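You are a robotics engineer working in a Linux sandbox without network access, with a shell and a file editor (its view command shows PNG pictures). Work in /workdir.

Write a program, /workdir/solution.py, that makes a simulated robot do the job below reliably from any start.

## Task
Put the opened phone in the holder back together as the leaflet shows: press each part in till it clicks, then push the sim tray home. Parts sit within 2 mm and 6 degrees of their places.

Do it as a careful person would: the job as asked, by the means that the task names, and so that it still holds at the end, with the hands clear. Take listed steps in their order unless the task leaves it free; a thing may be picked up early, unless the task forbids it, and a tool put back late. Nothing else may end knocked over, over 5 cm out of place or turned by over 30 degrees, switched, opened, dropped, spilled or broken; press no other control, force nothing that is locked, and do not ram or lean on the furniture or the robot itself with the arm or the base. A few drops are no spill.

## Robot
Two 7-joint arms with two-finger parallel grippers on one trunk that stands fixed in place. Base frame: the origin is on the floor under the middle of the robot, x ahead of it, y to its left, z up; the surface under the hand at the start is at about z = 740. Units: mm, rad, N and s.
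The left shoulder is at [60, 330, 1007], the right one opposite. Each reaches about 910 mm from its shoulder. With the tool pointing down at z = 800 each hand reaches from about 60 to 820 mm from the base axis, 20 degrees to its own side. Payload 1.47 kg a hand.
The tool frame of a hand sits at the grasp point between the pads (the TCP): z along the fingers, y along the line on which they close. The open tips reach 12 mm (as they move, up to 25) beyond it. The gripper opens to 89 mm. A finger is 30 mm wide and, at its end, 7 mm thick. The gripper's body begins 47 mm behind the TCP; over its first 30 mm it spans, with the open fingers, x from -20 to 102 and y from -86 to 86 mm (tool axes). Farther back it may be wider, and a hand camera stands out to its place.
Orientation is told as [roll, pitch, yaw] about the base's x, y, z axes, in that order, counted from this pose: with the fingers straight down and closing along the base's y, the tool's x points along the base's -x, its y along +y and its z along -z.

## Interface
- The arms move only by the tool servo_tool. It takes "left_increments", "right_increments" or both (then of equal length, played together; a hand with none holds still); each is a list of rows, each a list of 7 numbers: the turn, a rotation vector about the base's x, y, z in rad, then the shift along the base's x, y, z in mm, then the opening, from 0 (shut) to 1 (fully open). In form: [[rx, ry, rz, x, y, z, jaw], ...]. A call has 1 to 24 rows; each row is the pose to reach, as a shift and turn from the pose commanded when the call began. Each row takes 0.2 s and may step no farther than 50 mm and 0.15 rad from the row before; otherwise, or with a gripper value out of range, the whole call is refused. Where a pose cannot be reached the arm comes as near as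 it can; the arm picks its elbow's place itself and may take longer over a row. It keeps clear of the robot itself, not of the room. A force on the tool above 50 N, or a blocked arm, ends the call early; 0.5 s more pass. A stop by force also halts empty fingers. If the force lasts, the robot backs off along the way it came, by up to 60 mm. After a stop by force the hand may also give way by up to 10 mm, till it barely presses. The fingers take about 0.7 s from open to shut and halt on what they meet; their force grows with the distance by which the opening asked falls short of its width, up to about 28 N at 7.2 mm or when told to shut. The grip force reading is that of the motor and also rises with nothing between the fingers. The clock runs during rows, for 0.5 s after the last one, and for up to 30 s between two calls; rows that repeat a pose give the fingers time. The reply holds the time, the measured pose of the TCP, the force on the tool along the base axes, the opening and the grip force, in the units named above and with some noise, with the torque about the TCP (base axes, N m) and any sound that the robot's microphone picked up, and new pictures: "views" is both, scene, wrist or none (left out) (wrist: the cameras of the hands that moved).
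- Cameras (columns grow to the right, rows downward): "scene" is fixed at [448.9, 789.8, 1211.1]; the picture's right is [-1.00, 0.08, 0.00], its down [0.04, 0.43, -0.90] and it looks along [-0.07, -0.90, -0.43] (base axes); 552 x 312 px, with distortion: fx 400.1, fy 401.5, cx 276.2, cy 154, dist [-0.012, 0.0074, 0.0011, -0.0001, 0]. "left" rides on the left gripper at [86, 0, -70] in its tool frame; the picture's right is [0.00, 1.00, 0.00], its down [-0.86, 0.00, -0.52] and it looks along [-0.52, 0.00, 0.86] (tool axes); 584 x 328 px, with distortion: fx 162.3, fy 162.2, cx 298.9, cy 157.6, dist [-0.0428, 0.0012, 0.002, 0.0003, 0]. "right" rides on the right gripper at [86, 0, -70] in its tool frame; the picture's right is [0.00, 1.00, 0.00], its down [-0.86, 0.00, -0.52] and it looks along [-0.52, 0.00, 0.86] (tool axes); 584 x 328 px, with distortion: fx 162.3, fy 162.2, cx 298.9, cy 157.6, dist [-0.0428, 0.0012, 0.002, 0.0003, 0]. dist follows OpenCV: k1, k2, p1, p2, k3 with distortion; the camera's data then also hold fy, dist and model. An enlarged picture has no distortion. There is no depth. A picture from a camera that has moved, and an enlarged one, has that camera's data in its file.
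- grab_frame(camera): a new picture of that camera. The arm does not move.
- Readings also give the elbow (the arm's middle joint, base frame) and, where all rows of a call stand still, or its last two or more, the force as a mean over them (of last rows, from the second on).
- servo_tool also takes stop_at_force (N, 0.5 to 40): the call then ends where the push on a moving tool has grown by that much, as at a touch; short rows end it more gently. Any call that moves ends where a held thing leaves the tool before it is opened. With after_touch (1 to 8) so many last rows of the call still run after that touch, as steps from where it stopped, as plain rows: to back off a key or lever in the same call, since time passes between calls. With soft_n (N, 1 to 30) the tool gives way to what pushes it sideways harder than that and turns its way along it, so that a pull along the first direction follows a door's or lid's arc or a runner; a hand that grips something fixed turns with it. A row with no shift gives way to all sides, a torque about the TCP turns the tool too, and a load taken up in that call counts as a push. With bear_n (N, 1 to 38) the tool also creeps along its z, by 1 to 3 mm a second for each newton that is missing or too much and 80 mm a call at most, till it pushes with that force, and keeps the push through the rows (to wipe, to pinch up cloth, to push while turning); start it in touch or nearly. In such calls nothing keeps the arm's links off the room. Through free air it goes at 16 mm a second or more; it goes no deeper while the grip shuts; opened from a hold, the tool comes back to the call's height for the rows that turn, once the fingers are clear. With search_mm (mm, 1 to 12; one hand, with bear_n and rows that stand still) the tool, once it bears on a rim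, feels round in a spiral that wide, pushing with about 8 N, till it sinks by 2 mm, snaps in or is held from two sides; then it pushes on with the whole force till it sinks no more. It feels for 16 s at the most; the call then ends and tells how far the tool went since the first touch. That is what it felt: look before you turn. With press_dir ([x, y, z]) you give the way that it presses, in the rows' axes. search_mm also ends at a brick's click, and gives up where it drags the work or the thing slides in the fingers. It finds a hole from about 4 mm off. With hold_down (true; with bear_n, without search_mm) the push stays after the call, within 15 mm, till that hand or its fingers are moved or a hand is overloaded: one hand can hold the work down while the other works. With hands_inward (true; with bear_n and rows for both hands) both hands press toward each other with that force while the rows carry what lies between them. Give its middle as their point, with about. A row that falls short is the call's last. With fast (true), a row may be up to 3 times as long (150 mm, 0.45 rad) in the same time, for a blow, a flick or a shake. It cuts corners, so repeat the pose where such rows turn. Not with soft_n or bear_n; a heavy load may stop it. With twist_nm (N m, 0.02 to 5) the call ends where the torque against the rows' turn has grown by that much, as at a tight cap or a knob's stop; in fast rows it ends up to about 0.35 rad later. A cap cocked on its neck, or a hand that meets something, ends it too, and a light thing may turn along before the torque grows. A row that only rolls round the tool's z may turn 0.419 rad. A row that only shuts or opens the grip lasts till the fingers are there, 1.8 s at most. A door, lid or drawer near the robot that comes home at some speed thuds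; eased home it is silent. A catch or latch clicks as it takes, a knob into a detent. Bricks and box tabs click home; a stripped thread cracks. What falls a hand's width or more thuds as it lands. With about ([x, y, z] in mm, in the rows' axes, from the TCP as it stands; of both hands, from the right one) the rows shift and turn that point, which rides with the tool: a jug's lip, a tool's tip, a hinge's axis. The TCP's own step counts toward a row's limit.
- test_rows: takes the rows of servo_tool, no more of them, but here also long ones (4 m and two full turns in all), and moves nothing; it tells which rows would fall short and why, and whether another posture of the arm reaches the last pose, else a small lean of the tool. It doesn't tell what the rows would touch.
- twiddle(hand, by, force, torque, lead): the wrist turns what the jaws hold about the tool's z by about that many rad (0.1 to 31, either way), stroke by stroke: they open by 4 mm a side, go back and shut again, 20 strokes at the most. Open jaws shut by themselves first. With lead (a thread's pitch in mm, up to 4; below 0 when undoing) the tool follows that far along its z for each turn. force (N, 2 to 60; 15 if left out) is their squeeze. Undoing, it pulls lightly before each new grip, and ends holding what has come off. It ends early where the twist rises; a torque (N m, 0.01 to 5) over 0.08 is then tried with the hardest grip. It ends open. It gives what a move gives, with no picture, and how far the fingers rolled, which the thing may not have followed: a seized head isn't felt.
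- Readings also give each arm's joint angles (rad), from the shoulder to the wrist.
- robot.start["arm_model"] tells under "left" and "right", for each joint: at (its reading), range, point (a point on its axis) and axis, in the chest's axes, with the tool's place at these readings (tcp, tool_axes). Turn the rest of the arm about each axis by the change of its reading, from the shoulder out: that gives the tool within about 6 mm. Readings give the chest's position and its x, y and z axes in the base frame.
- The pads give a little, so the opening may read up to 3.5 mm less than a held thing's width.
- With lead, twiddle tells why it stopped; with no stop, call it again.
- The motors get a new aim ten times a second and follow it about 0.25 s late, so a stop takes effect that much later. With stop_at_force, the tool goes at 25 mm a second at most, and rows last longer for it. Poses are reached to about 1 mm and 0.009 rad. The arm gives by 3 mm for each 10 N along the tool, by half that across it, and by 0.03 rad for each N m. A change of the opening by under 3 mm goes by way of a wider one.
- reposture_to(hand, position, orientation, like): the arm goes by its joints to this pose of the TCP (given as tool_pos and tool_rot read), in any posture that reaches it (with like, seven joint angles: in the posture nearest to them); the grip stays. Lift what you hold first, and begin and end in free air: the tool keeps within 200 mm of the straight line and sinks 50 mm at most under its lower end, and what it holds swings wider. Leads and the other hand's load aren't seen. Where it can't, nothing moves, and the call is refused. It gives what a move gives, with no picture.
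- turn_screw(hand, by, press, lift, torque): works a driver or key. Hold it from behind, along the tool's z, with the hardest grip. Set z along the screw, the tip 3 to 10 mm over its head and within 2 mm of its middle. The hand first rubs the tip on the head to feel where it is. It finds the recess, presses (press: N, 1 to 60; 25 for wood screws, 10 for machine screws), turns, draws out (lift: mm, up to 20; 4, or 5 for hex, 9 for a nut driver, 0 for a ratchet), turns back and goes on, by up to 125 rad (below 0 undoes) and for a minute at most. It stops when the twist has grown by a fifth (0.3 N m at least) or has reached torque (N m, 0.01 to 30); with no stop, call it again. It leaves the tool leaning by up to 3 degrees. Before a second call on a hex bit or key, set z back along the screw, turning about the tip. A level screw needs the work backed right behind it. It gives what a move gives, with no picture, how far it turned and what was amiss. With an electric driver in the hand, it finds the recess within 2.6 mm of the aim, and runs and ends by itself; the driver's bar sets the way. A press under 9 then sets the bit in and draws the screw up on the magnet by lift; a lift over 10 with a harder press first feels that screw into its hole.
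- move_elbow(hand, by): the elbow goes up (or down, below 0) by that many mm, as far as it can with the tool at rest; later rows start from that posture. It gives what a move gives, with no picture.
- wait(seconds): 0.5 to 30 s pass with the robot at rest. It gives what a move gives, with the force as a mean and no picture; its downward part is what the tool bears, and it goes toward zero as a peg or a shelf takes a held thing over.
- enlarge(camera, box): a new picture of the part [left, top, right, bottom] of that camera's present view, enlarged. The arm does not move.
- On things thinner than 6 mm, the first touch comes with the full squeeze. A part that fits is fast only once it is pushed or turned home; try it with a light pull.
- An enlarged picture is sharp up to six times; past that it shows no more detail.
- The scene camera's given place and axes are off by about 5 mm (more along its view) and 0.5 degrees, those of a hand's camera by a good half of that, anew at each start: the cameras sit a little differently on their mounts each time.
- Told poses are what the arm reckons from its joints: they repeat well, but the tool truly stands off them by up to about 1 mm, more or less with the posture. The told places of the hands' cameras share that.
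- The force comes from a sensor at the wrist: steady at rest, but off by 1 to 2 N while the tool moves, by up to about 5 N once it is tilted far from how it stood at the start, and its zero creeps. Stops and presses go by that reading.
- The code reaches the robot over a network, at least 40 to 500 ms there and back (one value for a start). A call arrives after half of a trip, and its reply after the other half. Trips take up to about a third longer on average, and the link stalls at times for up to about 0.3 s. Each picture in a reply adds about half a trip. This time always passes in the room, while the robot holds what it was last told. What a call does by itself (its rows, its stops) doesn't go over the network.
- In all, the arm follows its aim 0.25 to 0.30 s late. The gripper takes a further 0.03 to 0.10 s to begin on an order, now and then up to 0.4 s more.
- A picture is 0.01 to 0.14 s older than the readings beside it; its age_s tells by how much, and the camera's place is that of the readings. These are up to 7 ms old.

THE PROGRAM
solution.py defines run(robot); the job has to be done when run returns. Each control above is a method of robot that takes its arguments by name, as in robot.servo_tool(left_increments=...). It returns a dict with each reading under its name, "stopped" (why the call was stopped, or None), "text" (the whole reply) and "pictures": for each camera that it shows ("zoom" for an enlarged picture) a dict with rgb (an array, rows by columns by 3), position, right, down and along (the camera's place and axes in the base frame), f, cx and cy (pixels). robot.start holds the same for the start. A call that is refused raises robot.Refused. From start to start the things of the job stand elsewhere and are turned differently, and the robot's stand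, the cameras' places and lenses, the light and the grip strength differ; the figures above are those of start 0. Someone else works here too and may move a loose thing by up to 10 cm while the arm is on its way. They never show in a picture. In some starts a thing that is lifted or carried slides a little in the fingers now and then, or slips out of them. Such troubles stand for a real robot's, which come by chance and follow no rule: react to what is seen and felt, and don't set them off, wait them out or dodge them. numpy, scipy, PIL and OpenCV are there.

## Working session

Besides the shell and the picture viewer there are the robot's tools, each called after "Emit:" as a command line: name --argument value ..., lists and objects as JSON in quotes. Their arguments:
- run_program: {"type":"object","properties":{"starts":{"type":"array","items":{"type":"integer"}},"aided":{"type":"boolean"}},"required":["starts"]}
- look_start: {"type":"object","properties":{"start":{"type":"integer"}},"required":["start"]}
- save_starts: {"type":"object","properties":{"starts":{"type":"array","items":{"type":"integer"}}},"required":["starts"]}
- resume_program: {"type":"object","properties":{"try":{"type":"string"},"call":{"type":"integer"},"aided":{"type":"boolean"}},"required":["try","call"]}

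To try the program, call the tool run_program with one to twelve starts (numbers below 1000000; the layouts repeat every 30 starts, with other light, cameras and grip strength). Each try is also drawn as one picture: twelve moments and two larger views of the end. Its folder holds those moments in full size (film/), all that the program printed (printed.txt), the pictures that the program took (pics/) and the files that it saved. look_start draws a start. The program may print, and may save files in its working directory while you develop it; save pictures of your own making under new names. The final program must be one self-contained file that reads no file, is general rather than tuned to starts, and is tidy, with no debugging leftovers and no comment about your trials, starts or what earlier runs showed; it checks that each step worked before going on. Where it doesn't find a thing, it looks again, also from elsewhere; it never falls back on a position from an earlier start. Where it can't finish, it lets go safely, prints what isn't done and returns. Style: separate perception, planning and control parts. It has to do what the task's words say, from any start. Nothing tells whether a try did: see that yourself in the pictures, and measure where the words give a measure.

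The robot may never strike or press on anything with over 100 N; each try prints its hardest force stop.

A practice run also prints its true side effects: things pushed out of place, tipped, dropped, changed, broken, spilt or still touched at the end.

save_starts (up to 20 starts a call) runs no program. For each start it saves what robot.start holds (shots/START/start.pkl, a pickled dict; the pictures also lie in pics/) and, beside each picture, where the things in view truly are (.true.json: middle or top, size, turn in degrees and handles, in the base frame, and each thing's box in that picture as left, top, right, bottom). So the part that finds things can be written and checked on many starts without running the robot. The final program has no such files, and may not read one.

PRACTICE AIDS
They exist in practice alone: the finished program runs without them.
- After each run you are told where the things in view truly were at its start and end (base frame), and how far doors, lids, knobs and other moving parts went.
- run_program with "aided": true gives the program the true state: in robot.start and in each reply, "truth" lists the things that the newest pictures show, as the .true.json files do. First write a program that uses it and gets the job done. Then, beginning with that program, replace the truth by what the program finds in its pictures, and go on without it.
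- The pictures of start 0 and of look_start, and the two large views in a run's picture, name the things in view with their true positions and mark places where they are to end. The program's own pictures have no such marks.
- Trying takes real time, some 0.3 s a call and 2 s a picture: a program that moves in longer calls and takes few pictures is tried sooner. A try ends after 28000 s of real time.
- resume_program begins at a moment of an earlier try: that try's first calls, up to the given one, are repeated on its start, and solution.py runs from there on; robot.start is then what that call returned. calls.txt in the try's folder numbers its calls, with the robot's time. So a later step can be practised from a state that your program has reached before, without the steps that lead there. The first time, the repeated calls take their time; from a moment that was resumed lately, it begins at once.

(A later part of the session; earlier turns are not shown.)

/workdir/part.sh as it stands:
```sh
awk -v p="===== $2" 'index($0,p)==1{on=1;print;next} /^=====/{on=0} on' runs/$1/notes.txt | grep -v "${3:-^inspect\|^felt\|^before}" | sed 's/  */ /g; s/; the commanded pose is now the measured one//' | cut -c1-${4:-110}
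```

View /workdir/pics/a.png

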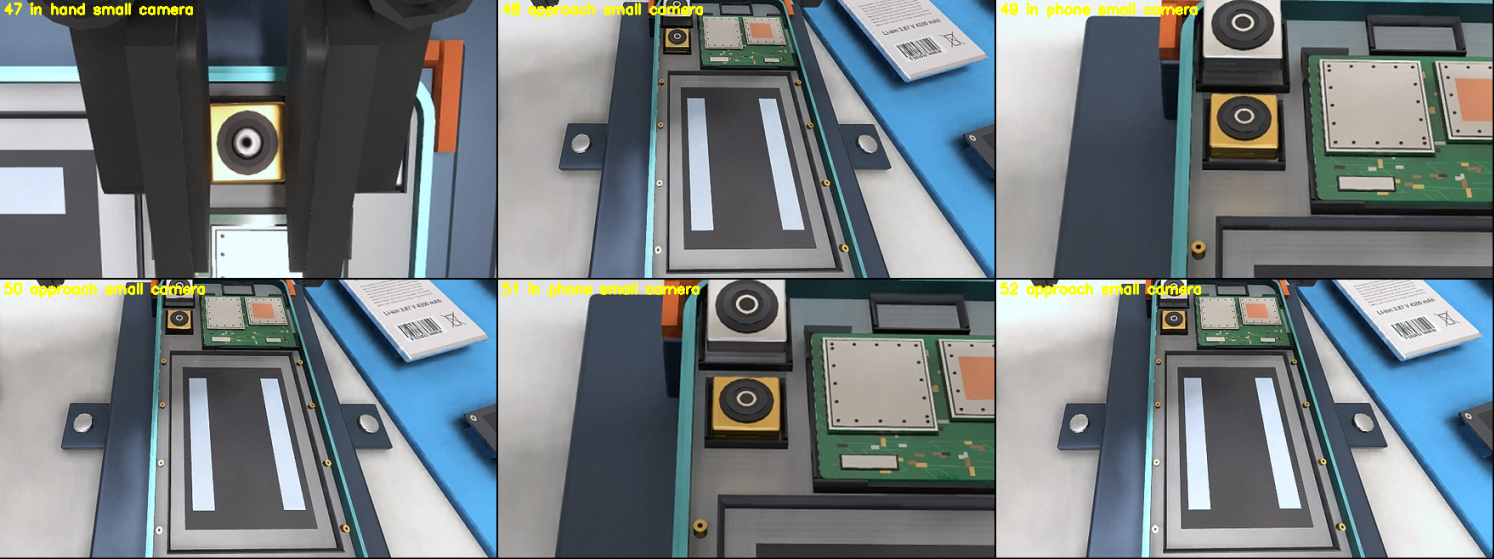

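```bash
cd /workdir; for r in runs/052_*; do awk -v r=${r:14:3} '/^=====/{p=substr($0,7,9)} /heard: pop/{getline n; print r,p,"|",substr(prev,1,28),"|",substr(n,1,40)} {prev=$0}' $r/notes.txt; done | sed 's/  */ /g'; X="^inspect\|^felt\|^before\|^suspect\|^blot\|^confirm\|^mat\|^hunt\|^approach\|^\* both\|^overview\|! None"; ./part.sh 052_start477 "ribbon" "$X" 90 | sed 's/ribbon//; s/true tilt.*//' | tr '\n' ';'; echo; echo; ./part.sh 052_start462 "ribbon" "$X" 90 | sed 's/ribbon//; s/true tilt.*//' | tr '\n' ';'
```

```text
450 small cam | down True [-0.98 0.38 -0. | ! heard: snap
450 small cam | down True [-0.58 0.28 -0. | approach small camera [ 1. -0.1 -0.4 0
451 small cam | down True [-0.17 -0.16 -0. | ! heard: snap
451 charging | press 3 -1.20 0 | RETRY the fingers felt nothing there
455 small cam | down True [-1.15 -0.42 -0. | ! heard: snap
455 small cam | down True [-0.45 -0.52 -0. | ! None [ 1.02 4.18 4.59 -0.29 0.08
457 charging | in hand charging board [-0.3 | down True [-0.08 -0.82 -0. ] 3.21
457 charging | * dragged 5 [ 0.84 0.38 -0. | in phone charging board [ 0.4 0.5 0.2 
457 charging | press 15 -1.05 1 | press 3 0.75 2
457 charging | * dragged 5 [ 1.3 -0.18 -0. | in phone charging board [-1.2 0.8 -0.1 
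457 charging | in phone charging board [-0. | press 3 -1.37 2
457 charging | press 3 -0.05 1 | press 5 -1.15 2
457 charging | in phone charging board [-0. | ! heard: snap
459 small cam | down True [-0.56 -0.05 -0. | down True [ 1.14 -0.05 -0. ] 1.69
459 small cam | * found [46.41 25.29 33.01] | * shoved [-45. 0.37 0. ] [-12.25 
459 small cam | * found [46.61 26.03 33.21] | * shoved [-45. 0.26 0. ] [-12.41 
470 small cam | in hand small camera [ 0.1 - | down True [ 0.05 -0.09 -0. ] 4.30
470 battery 5 | down True [ 0.44 0.61 -0. | approach battery [ 0.5 0.9 -1.1 -0.1 -0
473 small cam | in hand small camera [ 0. | down True [-0.42 -0.16 -0. ] 3.91
473 small cam | down True [-0.72 0.04 -0. | ! heard: snap
477 shield 13 | RETRY the fingers felt nothi | approach shield [ 0.1 0.1 0.1 -0. 0.
477 shield 13 | press 15 -0.47 0 | press 3 1.52 1
477 shield 13 | * pinch short by 1.15 slack | grip 46.40 13.0 41
477 shield 13 | ! heard: pop | RETRY it did not stay in the fingers
477 shield 13 | RETRY the fingers felt nothi | hunt shield #235
=====  1245/1419s;* pinch short by -0.30 slack 4.30;grip 12.20 12.9 117;* lay down [703.45 206.05 744.37 -0.21] 0.00 54.00 hand [670.71 206. 821.95 0.04] 62.88;* touched [ 0.09 -0.4 -4.65] 12.20;* FLIPPED;* found [ 46.38 158.15 3.75] tilt 180 err [-0. -0. -1.] ;* pinch 7 56.00 [647.97 211.14 766.87 176.82] to None;* pinch short by 3.74 slack 4.30;grip 12.20 11.0 124;* lay down [607.47 363.48 744.37 44.79] 0.00 60.00 hand [587.72 343.78 824.78 44.95] 63.68;* touched [-0.22 0.12 -4.18] 12.20;* found [-60.13 315.68 3.76] tilt 0 err [-0. -0. 0.] ;* pinch 30 48.00 [ 594. 360.72 768.28 -143.58] to [646.45 54.24 774.79 179.79];* pinch short by 3.82 slack 4.30;grip 9.10 0.1 48;RETRY it did not stay in the fingers;* found [-59.89 315.34 3.91] tilt 0 err [ 0.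 -1. 0.] ;* pinch 30 48.00 [ 594.2 360.42 768.44 -143.87] to [646.45 54.24 774.79 179.79];* pinch short by 3.66 slack 4.30;grip 7.60 0.8 48;RETRY it did not stay in the fingers;* found [-59.51 315.15 3.7 ] tilt 0 err [-1. 0. 0.] ;* pinch 30 38.00 [ 598.6 363.17 769.28 -143.96] to [646.45 54.24 774.79 179.79];* pinch short by 3.91 slack 4.30;grip 8.00 0.5 38;RETRY it did not stay in the fingers;* found [-59.37 314.61 4.29] tilt 0 err [-0. -0. 1.] ;* pinch 29 38.00 [604.49 366.8 769.88 35.9 ] to [646.45 54.24 774.79 -0.21];* pinch short by 3.42 slack 4.30;grip 8.00 0.0 38;RETRY it did not stay in the fingers;* found [-60.61 316.6 4.26] tilt 0 err [-1. -0. 1.] ;* shoved [11.89 9.15 0. ] [11.9 8.9 -0.1] [-0.4 0.6 -0.8];* found [-52.47 325.61 4.05] tilt 0 err [-0. -0. 0.] ;* pinch 30 48.00 [ 601.96 370.29 768.57 -140.66] to [646.45 54.24 774.79 179.79];* pinch short by 3.63 slack 4.30;grip 9.90 3.4 48;in hand  [-0.9 0.6 0.5 -0.9 -1.8 0. ] s0.83 c0.40 #198;down True [ 0.26 -0.22 -0. ] 3.06;in phone  [-0.4 0.2 0.2 -0.9 -0.5 0.2] s0.87 c0.99 #200;press 3 3.51 1;press 5 3.51 1;press 9 3.41 1;RETRY it does not click;in phone  [-0.9 0.7 0.2 -0.8 -0.2 0.2] s0.81 c0.99 #202;press 3 3.29 1;press 5 3.29 1;press 9 3.19 1;press 15 3.18 1;RETRY it does not click;* found [-13.21 3.59 37.7 ] tilt 2 err [-0. 1. 1.] ;* pinch 31 38.00 [ 643.08 53.76 803.29 -179.82] to [646.45 54.24 774.79 179.79];* pinch short by 2.51 slack 4.30; ! stopped in row 14 (left hand): the held thing left the tool [-0.42 -0.8 0.69 0. -0. -0.;RETRY it left the fingers;in phone  [-0.2 2.3 0.1 -0.3 -0.2 -1.7] s0.89 c1.00 #209;press 3 2.61 1;press 5 2.61 1;press 9 2.61 1;press 15 2.51 1;RETRY it does not click;in phone  [-0.4 2.2 0.1 -1.2 -0.2 -1.4] s0.87 c1.00 #211;press 3 2.82 1;press 5 2.81 1;press 9 2.82 1;press 15 2.48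 1;RETRY it does not click;* found [-13.68 1.86 36.99] tilt 1 err [ 0. -0. 0.] ;* pinch 36 0.37 [646.16 51.66 798.64 -1.45] to [646.45 54.24 774.79 -0.21];RETRY the fingers met something on their way down;TROUBLE the fingers met something on their way down;* TRUTH [{'centre': [646.0, 52.0, 777.0], 'yaw': -91.0, 'tilt': 1, 'foot_top_z': [775.0, 7;

=====  1456/1526s;* pinch short by -0.22 slack 4.30;grip 12.10 9.8 117;* lay down [670.48 106.61 744.28 0.25] 0.00 54.00 hand [637.58 106.51 821.91 0.12] 63.05;* touched [ 0.32 -0.91 -0.01] 12.10;* FLIPPED;* found [ 8.69 205.28 4.45] tilt 180 err [ 0. -0. -0.] ;* pinch 9 63.00 [606.44 106.41 765.61 179.34] to None;* pinch short by 3.10 slack 4.30;grip 12.10 9.8 117;* lay down [ 622.27 93.36 744.28 -134.75] 0.00 54.00 hand [596.84 67.96 820.62 44.92] 62.8;* touched [-0.24 -0.26 -0.92] 12.10;* found [-39.61 190.96 5.48] tilt 0 err [0. 0. 2.] ;* pinch 24 48.00 [ 602.33 72.76 769.72 -134.24] to [ 647.28 -95.38 774.54 -179.75];* pinch short by 2.28 slack 4.30;grip 8.10 0.0 48;RETRY it did not stay in the fingers;* found [-38.66 190.23 4.66] tilt 1 err [0. 0. 1.] ;* pinch 24 48.00 [ 603.86 71.49 768.68 -133.17] to [ 647.28 -95.38 774.54 -179.75];* pinch short by 3.32 slack 4.30;grip 9.30 0.0 47;RETRY it did not stay in the fingers;* found [-38.43 190.08 5.05] tilt 1 err [0. 0. 1.] ;* pinch 24 38.00 [ 607.29 75.13 770.15 -133.56] to [ 647.28 -95.38 774.54 -179.75];* pinch short by 2.85 slack 4.30;grip 8.10 0.1 37;RETRY it did not stay in the fingers;* found [-40.29 191.58 5.35] tilt 0 err [ 1. -0. 1.] ;* pinch 24 38.00 [634.15 106.5 770.72 45.26] to [647.28 -95.38 774.54 0.25];* pinch short by 2.18 slack 4.30;grip 10.50 4.5 38;in hand  [ 0.3 0.3 -1.1 0.4 1.9 -0.5] s0.83 c0.41 #216; ! heard: snap;down True [ 0.1 0.14 -0. ] 2.69;in phone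  [-0.6 0.2 -0.1 0.8 1.7 -0.1] s0.85 c1.00 #218;RETRY the fingers felt nothing there;in phone  [-0.5 0.2 -0.1 0.8 1.8 -0.2] s0.85 c1.00 #220;press 3 -0.76 0;in phone  [-0.6 0.2 -0.1 0.4 1.8 -0.2] s0.85 c0.99 #222;
```

```bash
cd /workdir; for r in 462 477; do echo "## $r"; awk '/^=====/{p=substr($0,7,9)} /^approach/{s=$0; sub(/.*approach [a-z ]*\[/,"",s); split(s,a," "); if (a[1]^2+a[2]^2+a[3]^2>3) {print NR, p, substr($0,1,90)}}' runs/052_start$r/notes.txt | head -5; done; ./part.sh 052_start477 battery "^inspect\|^felt\|^before\|^suspect\|^blot\|^confirm\|^mat\|^hunt" 100;  ./part.sh 052_start462 cover "^inspect\|^felt\|^before\|^suspect\|^blot\|^confirm\|^mat\|^hunt" 100
```

```text
## 462
390 battery 4 approach battery [-2.3 -0.8  0.2 -0.1 -0.   0.3] s0.45 c0.85 [0.34 0.72 0.05] #178
392 battery 4 approach battery [-4.2 -0.1  1.3  0.   0.2 -0.2] s0.81 c0.87 [0.25 0.63 0.04] #180
397 battery 4 approach battery [ 0.1 -0.1  2.1 -0.1  0.   0.5] s0.64 c0.94 [-0.08  0.79  0.62] #182
487 ribbon 14 approach ribbon [-3.9 -0.4  0.  -0.  -0.   0.1] s0.87 c0.93 [ 1.54  1.19 -1.06] #215
491 ribbon 14 approach ribbon [ 0.4  0.1  3.1 -0.   0.1  0.1] s0.74 c0.98 [ 0.76  1.02 -0.27] #217
## 477
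355 battery 4 approach battery [-2.9 -0.4  0.6 -0.   0.2 -0.3] s0.72 c0.96 [ 1.43  1.03 -0.88] #149
361 battery 4 approach battery [ 2.3 -1.1  0.2  0.  -0.  -0.8] s0.18 c0.52 [0.43 1.01 0.3 ] #151
365 battery 4 approach battery [ 2.4 -1.5  0.6  0.  -0.1 -1.1] s0.24 c0.53 [0.43 0.99 0.29] #153
470 ribbon 12 approach ribbon [-2.3  1.2 -0.3  0.   0.  -0.2] s0.28 c0.70 [ 1.21  0.81 -0.59] #193
471 ribbon 12 approach ribbon [-1.5  1.  -1.3 -0.   0.  -0.2] s0.39 c0.78 [ 1.08  0.71 -0.49] #194
===== battery 46/1285s
survey right mat [ 643.8 -188.6 739.8 -23.4] s1.00 c0.74
overview battery #142
grip 58.10 10.5 0
* DROP 0.65 13
RETRY dropped on purpose
* both battery [693.6 -39.2 745.4 0.1] s0.83 c0.97 5.56 9.44
* found [ 34.74 -90.03 7.68] tilt 9 err [-1. 0. -1.] true tilt 9 1331s
* pinch 26 48.68 [687.78 -43.11 769.47 175.83] to [646.28 50.48 770.01 0.06]
* pinch short by 1.00 slack 1.70
grip 58.10 15.8 49
approach battery [-2.9 -0.4 0.6 -0. 0.2 -0.3] s0.72 c0.96 [ 1.43 1.03 -0.88] #149
in hand battery [ 0. 0.1 0.1 -0.2 0.9 0.2] s0.81 c0.99 #150
down True [-0.42 0.46 -0. ] 6.15
down True [ 0.38 0.26 -0. ] 6.05
down True [-0.02 -0.44 -0. ] 6.05
down True [ 0.18 -0.14 -0. ] 6.23
approach battery [ 2.3 -1.1 0.2 0. -0. -0.8] s0.18 c0.52 [0.43 1.01 0.3 ] #151
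in phone battery [-2.8 3.1 0.5 0. 2.3 -1.6] s0.97 c0.99 #152
 ! heard: snap
* dragged 4 [ 2.78 -3.07 -0. ] 1.63 [ 0.7 -1.1 -0.2] False
approach battery [ 2.4 -1.5 0.6 0. -0.1 -1.1] s0.24 c0.53 [0.43 0.99 0.29] #153
in phone battery [-2.9 3.2 0.6 -0.1 2.2 -1.6] s0.97 c0.99 #154
press 3 2.01 0
===== cover 1963/1773s
approach cover [ 0.3 0.2 2.5 -0. 0.3 -0. ] s0.66 c0.82 [0.35 0.71 0.03] #232
overview cover #234
grip 74.70 9.5 0
* DROP 0.65 11
RETRY dropped on purpose
* both cover [ 681.6 -219.9 750.7 2.5] s0.92 c0.89 7.11 7.43
* found [ 25.48 -120.09 9.49] tilt 7 err [ 1. -1. 1.] true tilt 7 1809s
* pinch 11 48.42 [ 678.89 -217.3 772. -174.33] to [655.87 -99.59 776.84 0.1 ]
* pinch short by 0.64 slack 1.70
grip 74.70 12.5 47
in hand cover [-0.3 -0.2 1.2 0.6 -0.4 0.3] s0.69 c0.56 #241
down True [-0.43 0.05 -0. ] -0.90
down True [-0.03 -0.05 -0. ] -0.69
in phone cover [-0.1 -1.3 -0. -0.6 2.3 0.2] s1.00 c1.00 #242
press 3 0.04 1
 ! heard: snap
press 5 -1.06 0
in phone cover [-0.1 -0.8 -0. -0.6 2.4 0.3] s1.00 c1.00 #243
```

```bash
cd /workdir && ls && wc -l src/*
```

```text
core_dev.py
dd.py
devlib.py
dg.sh
ed.py
ex.py
explib.py
final.py
hb.py
hb2.py
land.py
lz.py
mk.sh
mont.py
old
part.sh
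pics
runs
sh.py
shots
solution.py
src
st.py
start0
t1.py
t2.py
t3.py
t4.py
t5.py
t6.py
t7.py
t8.py
t9.py
tail_c.py
tail_d.py
tail_drop.py
tail_e.py
tail_flat.py
tail_full.py
tail_m.py
tail_t.py
tail_x.py
unused.py
   15 src/a_head.py
   66 src/b_geom.py
   95 src/c_models.py
   64 src/d_view.py
  196 src/e_shape.py
  153 src/f_locate.py
  361 src/g_plan.py
  181 src/h_arm.py
  275 src/i_job.py
  391 src/j_fit.py
   31 src/k_run.py
 1828 total
Run042: ribbon sometimes turns 10 deg at release and STILL CLICKS (must verify pose after the click); finger drag holds torsion (rotate the finger to rotate the part)
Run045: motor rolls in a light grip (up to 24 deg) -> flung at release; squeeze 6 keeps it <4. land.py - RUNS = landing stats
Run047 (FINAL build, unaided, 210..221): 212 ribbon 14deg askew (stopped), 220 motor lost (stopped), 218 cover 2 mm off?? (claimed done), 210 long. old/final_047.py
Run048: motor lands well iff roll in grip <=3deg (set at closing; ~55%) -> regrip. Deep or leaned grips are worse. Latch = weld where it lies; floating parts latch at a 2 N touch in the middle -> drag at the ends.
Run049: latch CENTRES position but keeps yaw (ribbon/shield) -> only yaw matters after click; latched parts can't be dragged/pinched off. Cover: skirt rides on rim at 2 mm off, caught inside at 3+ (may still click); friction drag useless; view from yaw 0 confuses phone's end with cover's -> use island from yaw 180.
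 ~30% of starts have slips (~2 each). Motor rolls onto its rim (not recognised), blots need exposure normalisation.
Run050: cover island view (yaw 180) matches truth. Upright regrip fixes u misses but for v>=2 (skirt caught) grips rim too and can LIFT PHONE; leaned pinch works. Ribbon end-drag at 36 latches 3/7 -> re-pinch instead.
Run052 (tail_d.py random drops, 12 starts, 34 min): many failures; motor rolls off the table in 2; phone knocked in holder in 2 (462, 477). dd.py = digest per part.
```

```bash
cd /workdir && cat src/j*
```

```text
# ---------------------------------------------------------------------------------------------------------------------
# The job: handling the parts
# ---------------------------------------------------------------------------------------------------------------------

SQUEEZE = {"vibration motor": 6, "battery": 3.5, "cover": 4}  # else 2.5; a firm grip keeps the round motor level
ATTEMPTS = 14
SLOT_SEARCH = sorted(product((0, 1.1, -1.1), (0, 0.4, -0.4, 0.8, -0.8, 1.3, -1.3)),  # along the phone, and up
                     key=lambda step: np.hypot(0.7 * step[0], step[1]))


class Handler(Finder):
    """Grips, carries, lays down, draws along and presses the part."""

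    def reach_for(self, pose, grip):
        """Lower the open fingers round the part, after a last look at it. Gives its pose."""
        arm, part = self.arm, self.part
        up = np.cross(np.cross((pose * grip.hand).axes[:, 1], [0, 0, 1]), (pose * grip.hand).axes[:, 1])
        rise = 16 - min(part.hold[2] + 3, 0) + self.shape.radius * np.sin(pose.tilt)
        self.go((pose * grip.hand).shifted(rise * up), grip.width + 14)
        view = arm.look(at(*pose.origin), self.shape.radius + 5)
        match = locate(view, self.shape, pose, 4, 0.05 if part.symmetry else 0, (1, 1, 0.02, 1e-3, 1e-3, 0.05))
        note("before grip", part.name, match, view, pose)
        if match.score > 0.6 - 0.12 * (not grip.slack) and match.colour > 0.45:
            pose = match.pose
        elif not grip.slack:
            raise Trouble("it is no longer where it was")
        hand = pose * grip.hand
        above = hand.shifted(up * (grip.slack and grip.slack + 2))
        if arm.move(above, pace=3.5, opening=grip.width + 7, stop_at_force=3):
            raise Trouble("the fingers met something on their way down")
        if grip.slack:
            arm.feel(hand.origin - arm.aim.origin)
            note("* pinch short by", (arm.pose.origin - hand.origin) @ up, "slack", grip.slack)
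        else:
            arm.settle(hand, (0.6, 0.6, 0.5))
        return pose

    def lift(self, grip, held):
        arm = self.arm
        note("grip", arm.gap, arm.read("grip_force"), round(np.degrees(grip.hand.tilt)))
        self.held = held
        arm.move(*(arm.aim.raised(up) for up in (4, 8, 20)), pace=12, rest=0)
        if not arm.holds(grip.width):
            raise Trouble("it did not stay in the fingers")

    def see_gripped(self, guess, sag):
        """A picture of the part between the fingers, and its pose there."""
        view = self.arm.look(guess, self.shape.radius + 3)
        match = locate(view, self.shape, guess, 4, 0, (2, 2, sag, 0.1, 0.2, 0.05))
        note("gripped", self.part.name, match, view, guess)
        if match.score < 0.5:
            raise Trouble("it is not to be seen between the fingers")
        return view, match.pose

    def shut_flat(self, pose, grip):
        """Shut the fingers on the part, again and again till it does not tip. Gives its picture and its pose."""
        for _ in range(6):
            self.arm.ease_fingers(grip.width - SQUEEZE.get(self.part.name, 2.5))
            view, seen = self.see_gripped(pose, 3)
            if abs(seen.axes[:, 2] @ self.arm.pose.axes[:, 1]) < 0.045:
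                return view, seen
            self.arm.ease_fingers(grip.width + 4)
        raise Trouble("it tips over in the fingers")

    def pick(self, pose, grip):
        pose = self.reach_for(pose, grip)
        if self.part is MOTOR and not grip.slack:  # held tipped, it would be flung aside when let go
            self.shut_flat(pose, grip)
        else:
            self.arm.ease_fingers(grip.width - SQUEEZE.get(self.part.name, 2.5) - (1.2 if grip.slack else 0))
        held = self.arm.pose.inverse() * pose
        held.origin[1] = grip.hand.inverse().origin[1]
        self.lift(grip, held)

    def release(self):
        arm = self.arm
        self.held = None
        arm.ease_fingers(arm.gap + 5)
        arm.move(arm.aim.raised(4), arm.aim.raised(30), pace=16)

    def approach(self, hand):
        """Carry the part to a hand pose in the phone's frame, and measure the phone from there or from aside."""
        for aside in (0, 30, 60, 90, 120):
            stand = hand.shifted([0, aside * self.reach.outward, aside / 4])
            marks = self.marks_in_sight(stand, stand * self.held, self.arm.gap)
            if marks and self.reach.allows(self.phone * stand):
                self.go(self.phone * stand)
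                if self.refresh_phone(marks):
                    break
        if not self.arm.is_at(self.phone * hand, 6):
            self.go(self.phone * hand)

    def set_down(self, grip, place):
        """Line the held part up over a place, lower it till it or the fingers touch, and let it go."""
        arm = self.arm
        self.see_in_hand(grip)
        now = arm.pose * self.held
        over = at(*place.origin[:2], now.origin[2] - 3, place.yaw)
        hand = over * self.held.inverse()
        if now.tilt < 0.06 or not self.reach.allows(hand, hand.raised(-10)):
            hand = over * now.levelled().inverse() * arm.pose
        arm.move(hand, pace=4, stop_at_force=4)
        aim = hand
        for _ in range(4):
            arm.feel([0, 0, place.origin[2] - (arm.pose * self.held).origin[2] - 3], 1.5)
            miss = (arm.pose.origin - hand.origin) * [1, 1, 0]
            note("down", bool(arm.reply["stopped"]), miss, (arm.pose * self.held).origin[2] - place.origin[2])
            if not arm.holds(grip.width):
                raise Trouble("it left the fingers")
            if np.linalg.norm(miss) < 0.4:
                break
            aim = aim.shifted(-0.3 * miss)
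            arm.move(Frame([*aim.origin[:2], arm.pose.origin[2] + 3], hand.axes), pace=4)
        if grip.slack:
            arm.move(arm.aim.raised(0.7))
        self.release()

    def lay_down(self):
        """Put the held part down on the mat, as nearly right side up as the hand can turn it."""
        arm = self.arm
        hand, place = plan_laying(self.reach, self.relief(), self.mat, self.part, arm.pose, self.held, arm.gap)
        note("* lay down", place, np.degrees(place.tilt), np.degrees((hand * self.held).tilt), "hand", hand, np.degrees(hand.tilt))
        self.go(hand.raised(18))
        arm.move(hand.raised(7), pace=4, stop_at_force=4)
        arm.feel([0, 0, -12], 1.5)
        note("* touched", arm.pose.origin - hand.origin, arm.gap)
        self.whereabouts = place
        self.release()

    def drag(self, spot, shift, swing=0.0, force=4.0):
        """Bear with a fingertip on a spot of a part that lies in the phone, and draw and turn the part with it."""
        arm = self.arm
        self.touch(spot, 4.5)
        pressed, pivot = arm.aim.raised(-GIVE * force), at(*spot)
        lag = (0.4 + 0.07 * force) * shift / max(np.linalg.norm(shift), 1)
        goal = pivot.shifted(shift + lag) * at(yaw=swing) * pivot.inverse() * pressed
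        arm.move(pressed, goal, pace=1.5, stop_at_force=force + 6)
        note("* dragged", force, shift, np.degrees(swing), arm.read("wrist_force"), bool(arm.reply["stopped"]))
        arm.move(arm.aim.raised(2 + GIVE * force), arm.aim.raised(14 + GIVE * force), pace=12, rest=0)

    def shove(self, hand, shift):
        """Lower the shut fingers to just above the ground at that pose, and push what lies before them by the shift."""
        arm = self.arm
        self.go(hand.raised(20), 0)
        if arm.move(hand.raised(3), pace=4, stop_at_force=4):
            raise Trouble("the fingers met something on their way down")
        start = arm.aim.raised(0.5) if arm.feel([0, 0, -4]) else hand.raised(0.7)
        stuck = arm.move(start, start.shifted(shift), pace=4, stop_at_force=8) and arm.is_at(start, 12)
        note("* shoved", shift, arm.pose.origin - start.origin, arm.read("wrist_force"))
        back = arm.aim.shifted(-5 * shift / np.linalg.norm(shift))
        arm.move(back, back.raised(12), pace=8, rest=0)
        if stuck:
            raise Trouble("it is stuck")

    def press(self, part, forces=(5, 9)):
        """Press on a part in the phone, harder each time, till it clicks."""
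        arm, owed = self.arm, self.progress.owed
        crown = (self.phone * part.seat).place(part.crown)
        self.touch(crown + [0, 0, 1], 4, 3)
        note("press", 3, arm.pose.place(CORNER)[2] - crown[2], self.progress.owed)
        for force in forces:
            if self.progress.owed < max(owed, 1):
                break
            arm.feel([0, 0, -3 - 0.7 * force], force)
            note("press", force, arm.pose.place(CORNER)[2] - crown[2], self.progress.owed)
        arm.move(arm.aim.raised(12), pace=6, rest=0)

    def let_go(self):
        """After a mishap, empty the hand where that does no harm."""
        arm = self.arm
        if self.held and arm.grips:
            with suppress(Trouble):
                self.lay_down()
        if self.held and arm.grips:
            arm.feel([0, 0, self.table - arm.pose.origin[2]], 2, 4)
        if self.held:
            self.whereabouts, self.held = (arm.pose * self.held).levelled(), None
        arm.move(arm.aim.raised(2), opening=arm.gap + 5, rest=3)


class Fitter(Handler):
    """Brings one part after another home, whatever happens to it on the way."""

    def fit(self, part):
        self.part, self.whereabouts, failures, losses = part, None, 0, 0
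        self.progress.owed, self.progress.pops = int(part is not TRAY), 0
        if part is COVER:  # it will hide the phone
            self.face_seat()
            self.refresh_phone(phone_with(self.progress.fitted))
        for _ in range(ATTEMPTS):
            try:
                if self.advance(self.find(failures), failures):
                    self.progress.fitted.append(part)
                    return
                failures = 0
            except Trouble as trouble:
                note("RETRY", trouble)
                reason, failures, losses = trouble, failures + 1, losses + isinstance(trouble, Lost)
                if losses == 2 or isinstance(trouble, Jammed):
                    raise
                self.let_go()
        raise Trouble(reason if failures else "it does not come to lie as it should")

    def find(self, failures):
        """The part's pose. A quick look serves where it lies on its pedestal or in its place; else it is hunted for."""
        part, last, pose = self.part, self.whereabouts, None
        if last is None or failures % 3 != 2 and lies_at(part, last, self.mat * part.rest, 3, 0.08):
            pose = self.find_on_mat()
            if pose:
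                self.overviews[PARTS.index(part)] = self.overlook()
                note("overview", part.name, self.overviews[PARTS.index(part)])
        elif failures % 3 != 2 and part is not TRAY and lies_at(part, last, self.seat, NEAR, 0.1):
            pose = self.find_in_phone(last.yaw)
        elif not failures and abs(last.tilt - QUARTER) < 0.1:
            pose = self.confirm(self.shape, last)
        self.whereabouts = pose or self.hunt((last or self.mat * part.rest).origin)
        return self.whereabouts

    def advance(self, pose, failures):
        """Take the next step with the part at that pose, another one after each failure. Tells whether it is home."""
        part = self.part
        if part is not TRAY and lies_at(part, pose, self.seat, NEAR, 0.6):
            if self.progress.owed <= 0 or failures % 3 != 2 and fit_to_bed(part, offset(part, pose, self.seat)):
                self.bed_in(pose, *((0.6, (5, 9, 15)) if failures else (1.5, (5, 9))))
                return True
        rest = self.mat * part.rest
        if lies_at(part, pose, rest, 5, 0.08) and abs(pose.origin[2] - rest.origin[2]) < 3 and failures % 3 != 2:
            pose = rest * offset(part, pose, rest)
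            if part is TRAY:
                return self.fit_tray(pose)
            plans = [(plan_grip(self.reach, part, pose, self.seat), self.seat)]
        else:
            plans = plan_pinches(self.reach, self.relief(), part, pose, rest if part is TRAY else self.seat)
        if not plans or failures % 5 == 4:
            shoves = plan_shoves(self.reach, self.relief(), part, pose)
            if shoves:
                self.shove(*shoves[failures % len(shoves)])
            elif np.all(abs(self.phone.read(pose.origin)) < (80, 38, 14)):
                inward = (self.phone.origin - pose.origin) * [1, 1, 0]
                self.drag(pose.place(box_points(self.shape, 0)).max(0), 12 * inward / np.linalg.norm(inward))
            else:
                raise Trouble("the fingers cannot get at it")
            return False
        grip, place = plans[max(failures - 1, 0) % len(plans)]
        if grip.slack:
            note("* pinch", len(plans), np.degrees((pose * grip.hand).tilt), pose * grip.hand, "to", place)
        self.pick(pose, grip)
        self.deliver(grip, place)
        return False

    def deliver(self, grip, place):
        """Take the held part to its place in the phone, or the sim tray to its pedestal, or lay it down."""
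        if place is None:
            self.lay_down()
        elif self.part is TRAY:
            self.go((place * grip.hand).raised(14))
            self.set_down(grip, place)
            self.whereabouts = None
        else:
            seat = self.phone.inverse() * place
            self.approach((seat * grip.hand).raised(14))
            self.set_down(grip, self.phone * seat * at(*MISS.pop(self.part.name, ())))
            self.whereabouts = self.phone * seat

    def draw_in(self, pose, tolerance):
        """Bring a part that lies near its place into it."""
        part = self.part
        for force in (4, 4, 5, 7, None):
            local = offset(part, pose, self.seat).levelled()
            self.whereabouts = at(*self.seat.origin, pose.yaw - local.yaw)
            if self.progress.owed <= 0 or lined_up(part, local, tolerance) or sits(part, local) and not force:
                return
            if not force:
                raise Trouble("it does not slide into its place")
            spot = (self.seat * local).place(part.crown)
            self.drag(spot, (self.seat.place(part.crown) - spot) * [1, 1, 0], -local.yaw, force)
            pose = self.find_in_phone(self.whereabouts.yaw)
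            if pose is None:
                raise Trouble("it has gone astray")

    def bed_in(self, pose, tolerance, forces):
        """Bring the part into its place and press it till it clicks."""
        part = self.part
        self.draw_in(pose, tolerance)
        self.press(part, forces)
        self.refasten()
        if self.progress.owed > 0:
            raise Trouble("it does not click")
        if part in UNGUIDED:
            looks = (self.find_in_phone(self.whereabouts.yaw) for _ in range(3))
            if not any(pose and sits(part, offset(part, pose, self.seat)) for pose in looks):
                raise Jammed("it has clicked in askew")

    def refasten(self):
        """Press again what has been heard to spring out, beginning with the parts nearest to the one in work."""
        def distance(part):
            apart = abs(part.seat.read(self.part.seat.origin)[:2]) - SHAPES[part.name].half
            return np.linalg.norm(np.maximum(apart, 0))

        for part in sorted(reversed(self.progress.fitted), key=distance):
            if 0 < self.progress.owed <= self.progress.pops:
                self.press(part)

    # --- the sim tray

    def grip_tray(self, pose, grip):
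        """Grip the tray flat and lift it. Gives how far off the camera is when it judges its distance by its size."""
        pose = self.reach_for(pose, grip)
        view, seen = self.shut_flat(pose, grip)
        flat = view.slide(seen, pose.origin[2])
        bias = (flat.origin - seen.origin) @ self.arm.pose.axes
        self.lift(grip, self.arm.pose.inverse() * flat)
        return bias

    def feel_cover(self, grip):
        """The height of the phone's floor, by a touch on the cover with the tips that reach below the held tray."""
        arm = self.arm
        tips = [[x, 0, -tip_depth(grip.width)] for x in (-FINGER, FINGER)]
        hand = self.phone * at(TRAY.seat.origin[0]) * grip.hand
        hand = hand.raised(self.phone.origin[2] + COVER_TOP - hand.place(tips)[:, 2].min())
        self.go(hand.raised(9))
        arm.move(hand.raised(4), pace=4, stop_at_force=4)
        if not arm.feel([0, 0, -8]):
            raise Trouble("the fingers did not feel the cover")
        return arm.pose.place(tips)[:, 2].min() - COVER_TOP

    def slide_in(self, grip, bias):
        """Feed the held tray into its slot till the fingers are nearly at the phone. Gives its pose there."""
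        def feed(distance, force):
            arm.feel(distance * inward, force)
            note("slot", mouth.read((arm.pose * self.held).origin), arm.read("wrist_force"))
            return mouth.read((arm.pose * self.held).origin)[1]

        arm = self.arm
        floor = self.feel_cover(grip)
        self.approach(MOUTH * at(0, -8) * self.held.inverse())
        note("floor felt - seen", floor - self.phone.origin[2])
        self.phone = at(*self.phone.origin[:2], floor, self.phone.yaw)
        seen = self.see_gripped(arm.pose * self.held.shifted(-bias), 1)[1]
        self.held = (arm.pose.inverse() * seen).shifted(bias)
        mouth, inward = self.phone * MOUTH, self.phone.axes[:, 1]
        for aside, height in SLOT_SEARCH:
            hand = mouth * at(aside, -4, height) * self.held.inverse()
            arm.move(hand, pace=4)
            arm.settle(hand, (0.35, 1, 0.2), hop=-3 * inward)
            depth = feed(11, 1.5)
            for _ in range(2):
                if 1.2 < depth < 5:  # caught on the edge of the floor inside
                    arm.move(arm.aim.shifted(-0.7 * inward).raised(0.35))
                    depth = feed(5, 3)
            if depth > 5 and feed(13.5 - depth, 3) > 10:
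                return arm.pose * self.held
            arm.move(arm.aim.shifted(-(mouth.read((arm.pose * self.held).origin)[1] + 4) * inward), pace=3)
            if not arm.holds(grip.width):
                raise Trouble("it left the fingers")
        raise Trouble("it does not enter its slot")

    def push_tray(self, height, lean, force):
        """Push on the end of the tray, lightly: a hard push at the phone's side would spring the cover."""
        arm, inward = self.arm, self.phone.axes[:, 1]
        hand = self.phone * at(TRAY.seat.origin[0], -SIDE - 22, height, -QUARTER, max(lean, 0.3)) * at(*-CORNER)
        self.go(hand, 0)
        arm.settle(hand, (2, 2, 0.3), hop=-3 * inward)
        arm.feel(25 * inward, force, 1.2)
        note("pushed", -SIDE - self.phone.read(arm.pose.place(CORNER))[1], self.phone.read(arm.pose.place(CORNER))[2] - height)
        arm.move(arm.aim.shifted(-20 * inward), pace=8)

    def see_overhang(self):
        slot = self.phone * at(TRAY.seat.origin[0], -SIDE - 8)
        self.face(slot.origin, 55)
        view = self.arm.look(slot, 24)
        note("* overhang", "-", view, tray_overhang(view, self.phone), dict(phone=(self.phone.origin, self.phone.axes)))
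        return tray_overhang(view, self.phone)

    def fit_tray(self, pose):
        arm = self.arm
        grip = plan_grip(self.reach, TRAY, pose, self.phone * MOUTH * at(0, 15))
        tray = self.slide_in(grip, self.grip_tray(pose, grip))
        height, self.held, self.whereabouts = self.phone.read(tray.origin)[2] - 0.3, None, tray
        arm.ease_fingers(grip.width + 8)
        arm.move(*(arm.aim.shifted(-back * self.phone.axes[:, 1]) for back in (6, 20)), pace=8)
        if self.see_overhang() < 6:
            raise Trouble("it did not stay in its slot")
        for force, lower in ((3, 0), (3, 0.7), (4, 0), (6, 0.7), (9, 0)):
            self.refasten()
            self.push_tray(height - lower, grip.hand.tilt, force)
            if self.see_overhang() < 0.8 and self.progress.owed <= 0:
                return True
        raise Jammed("it does not go home")
```

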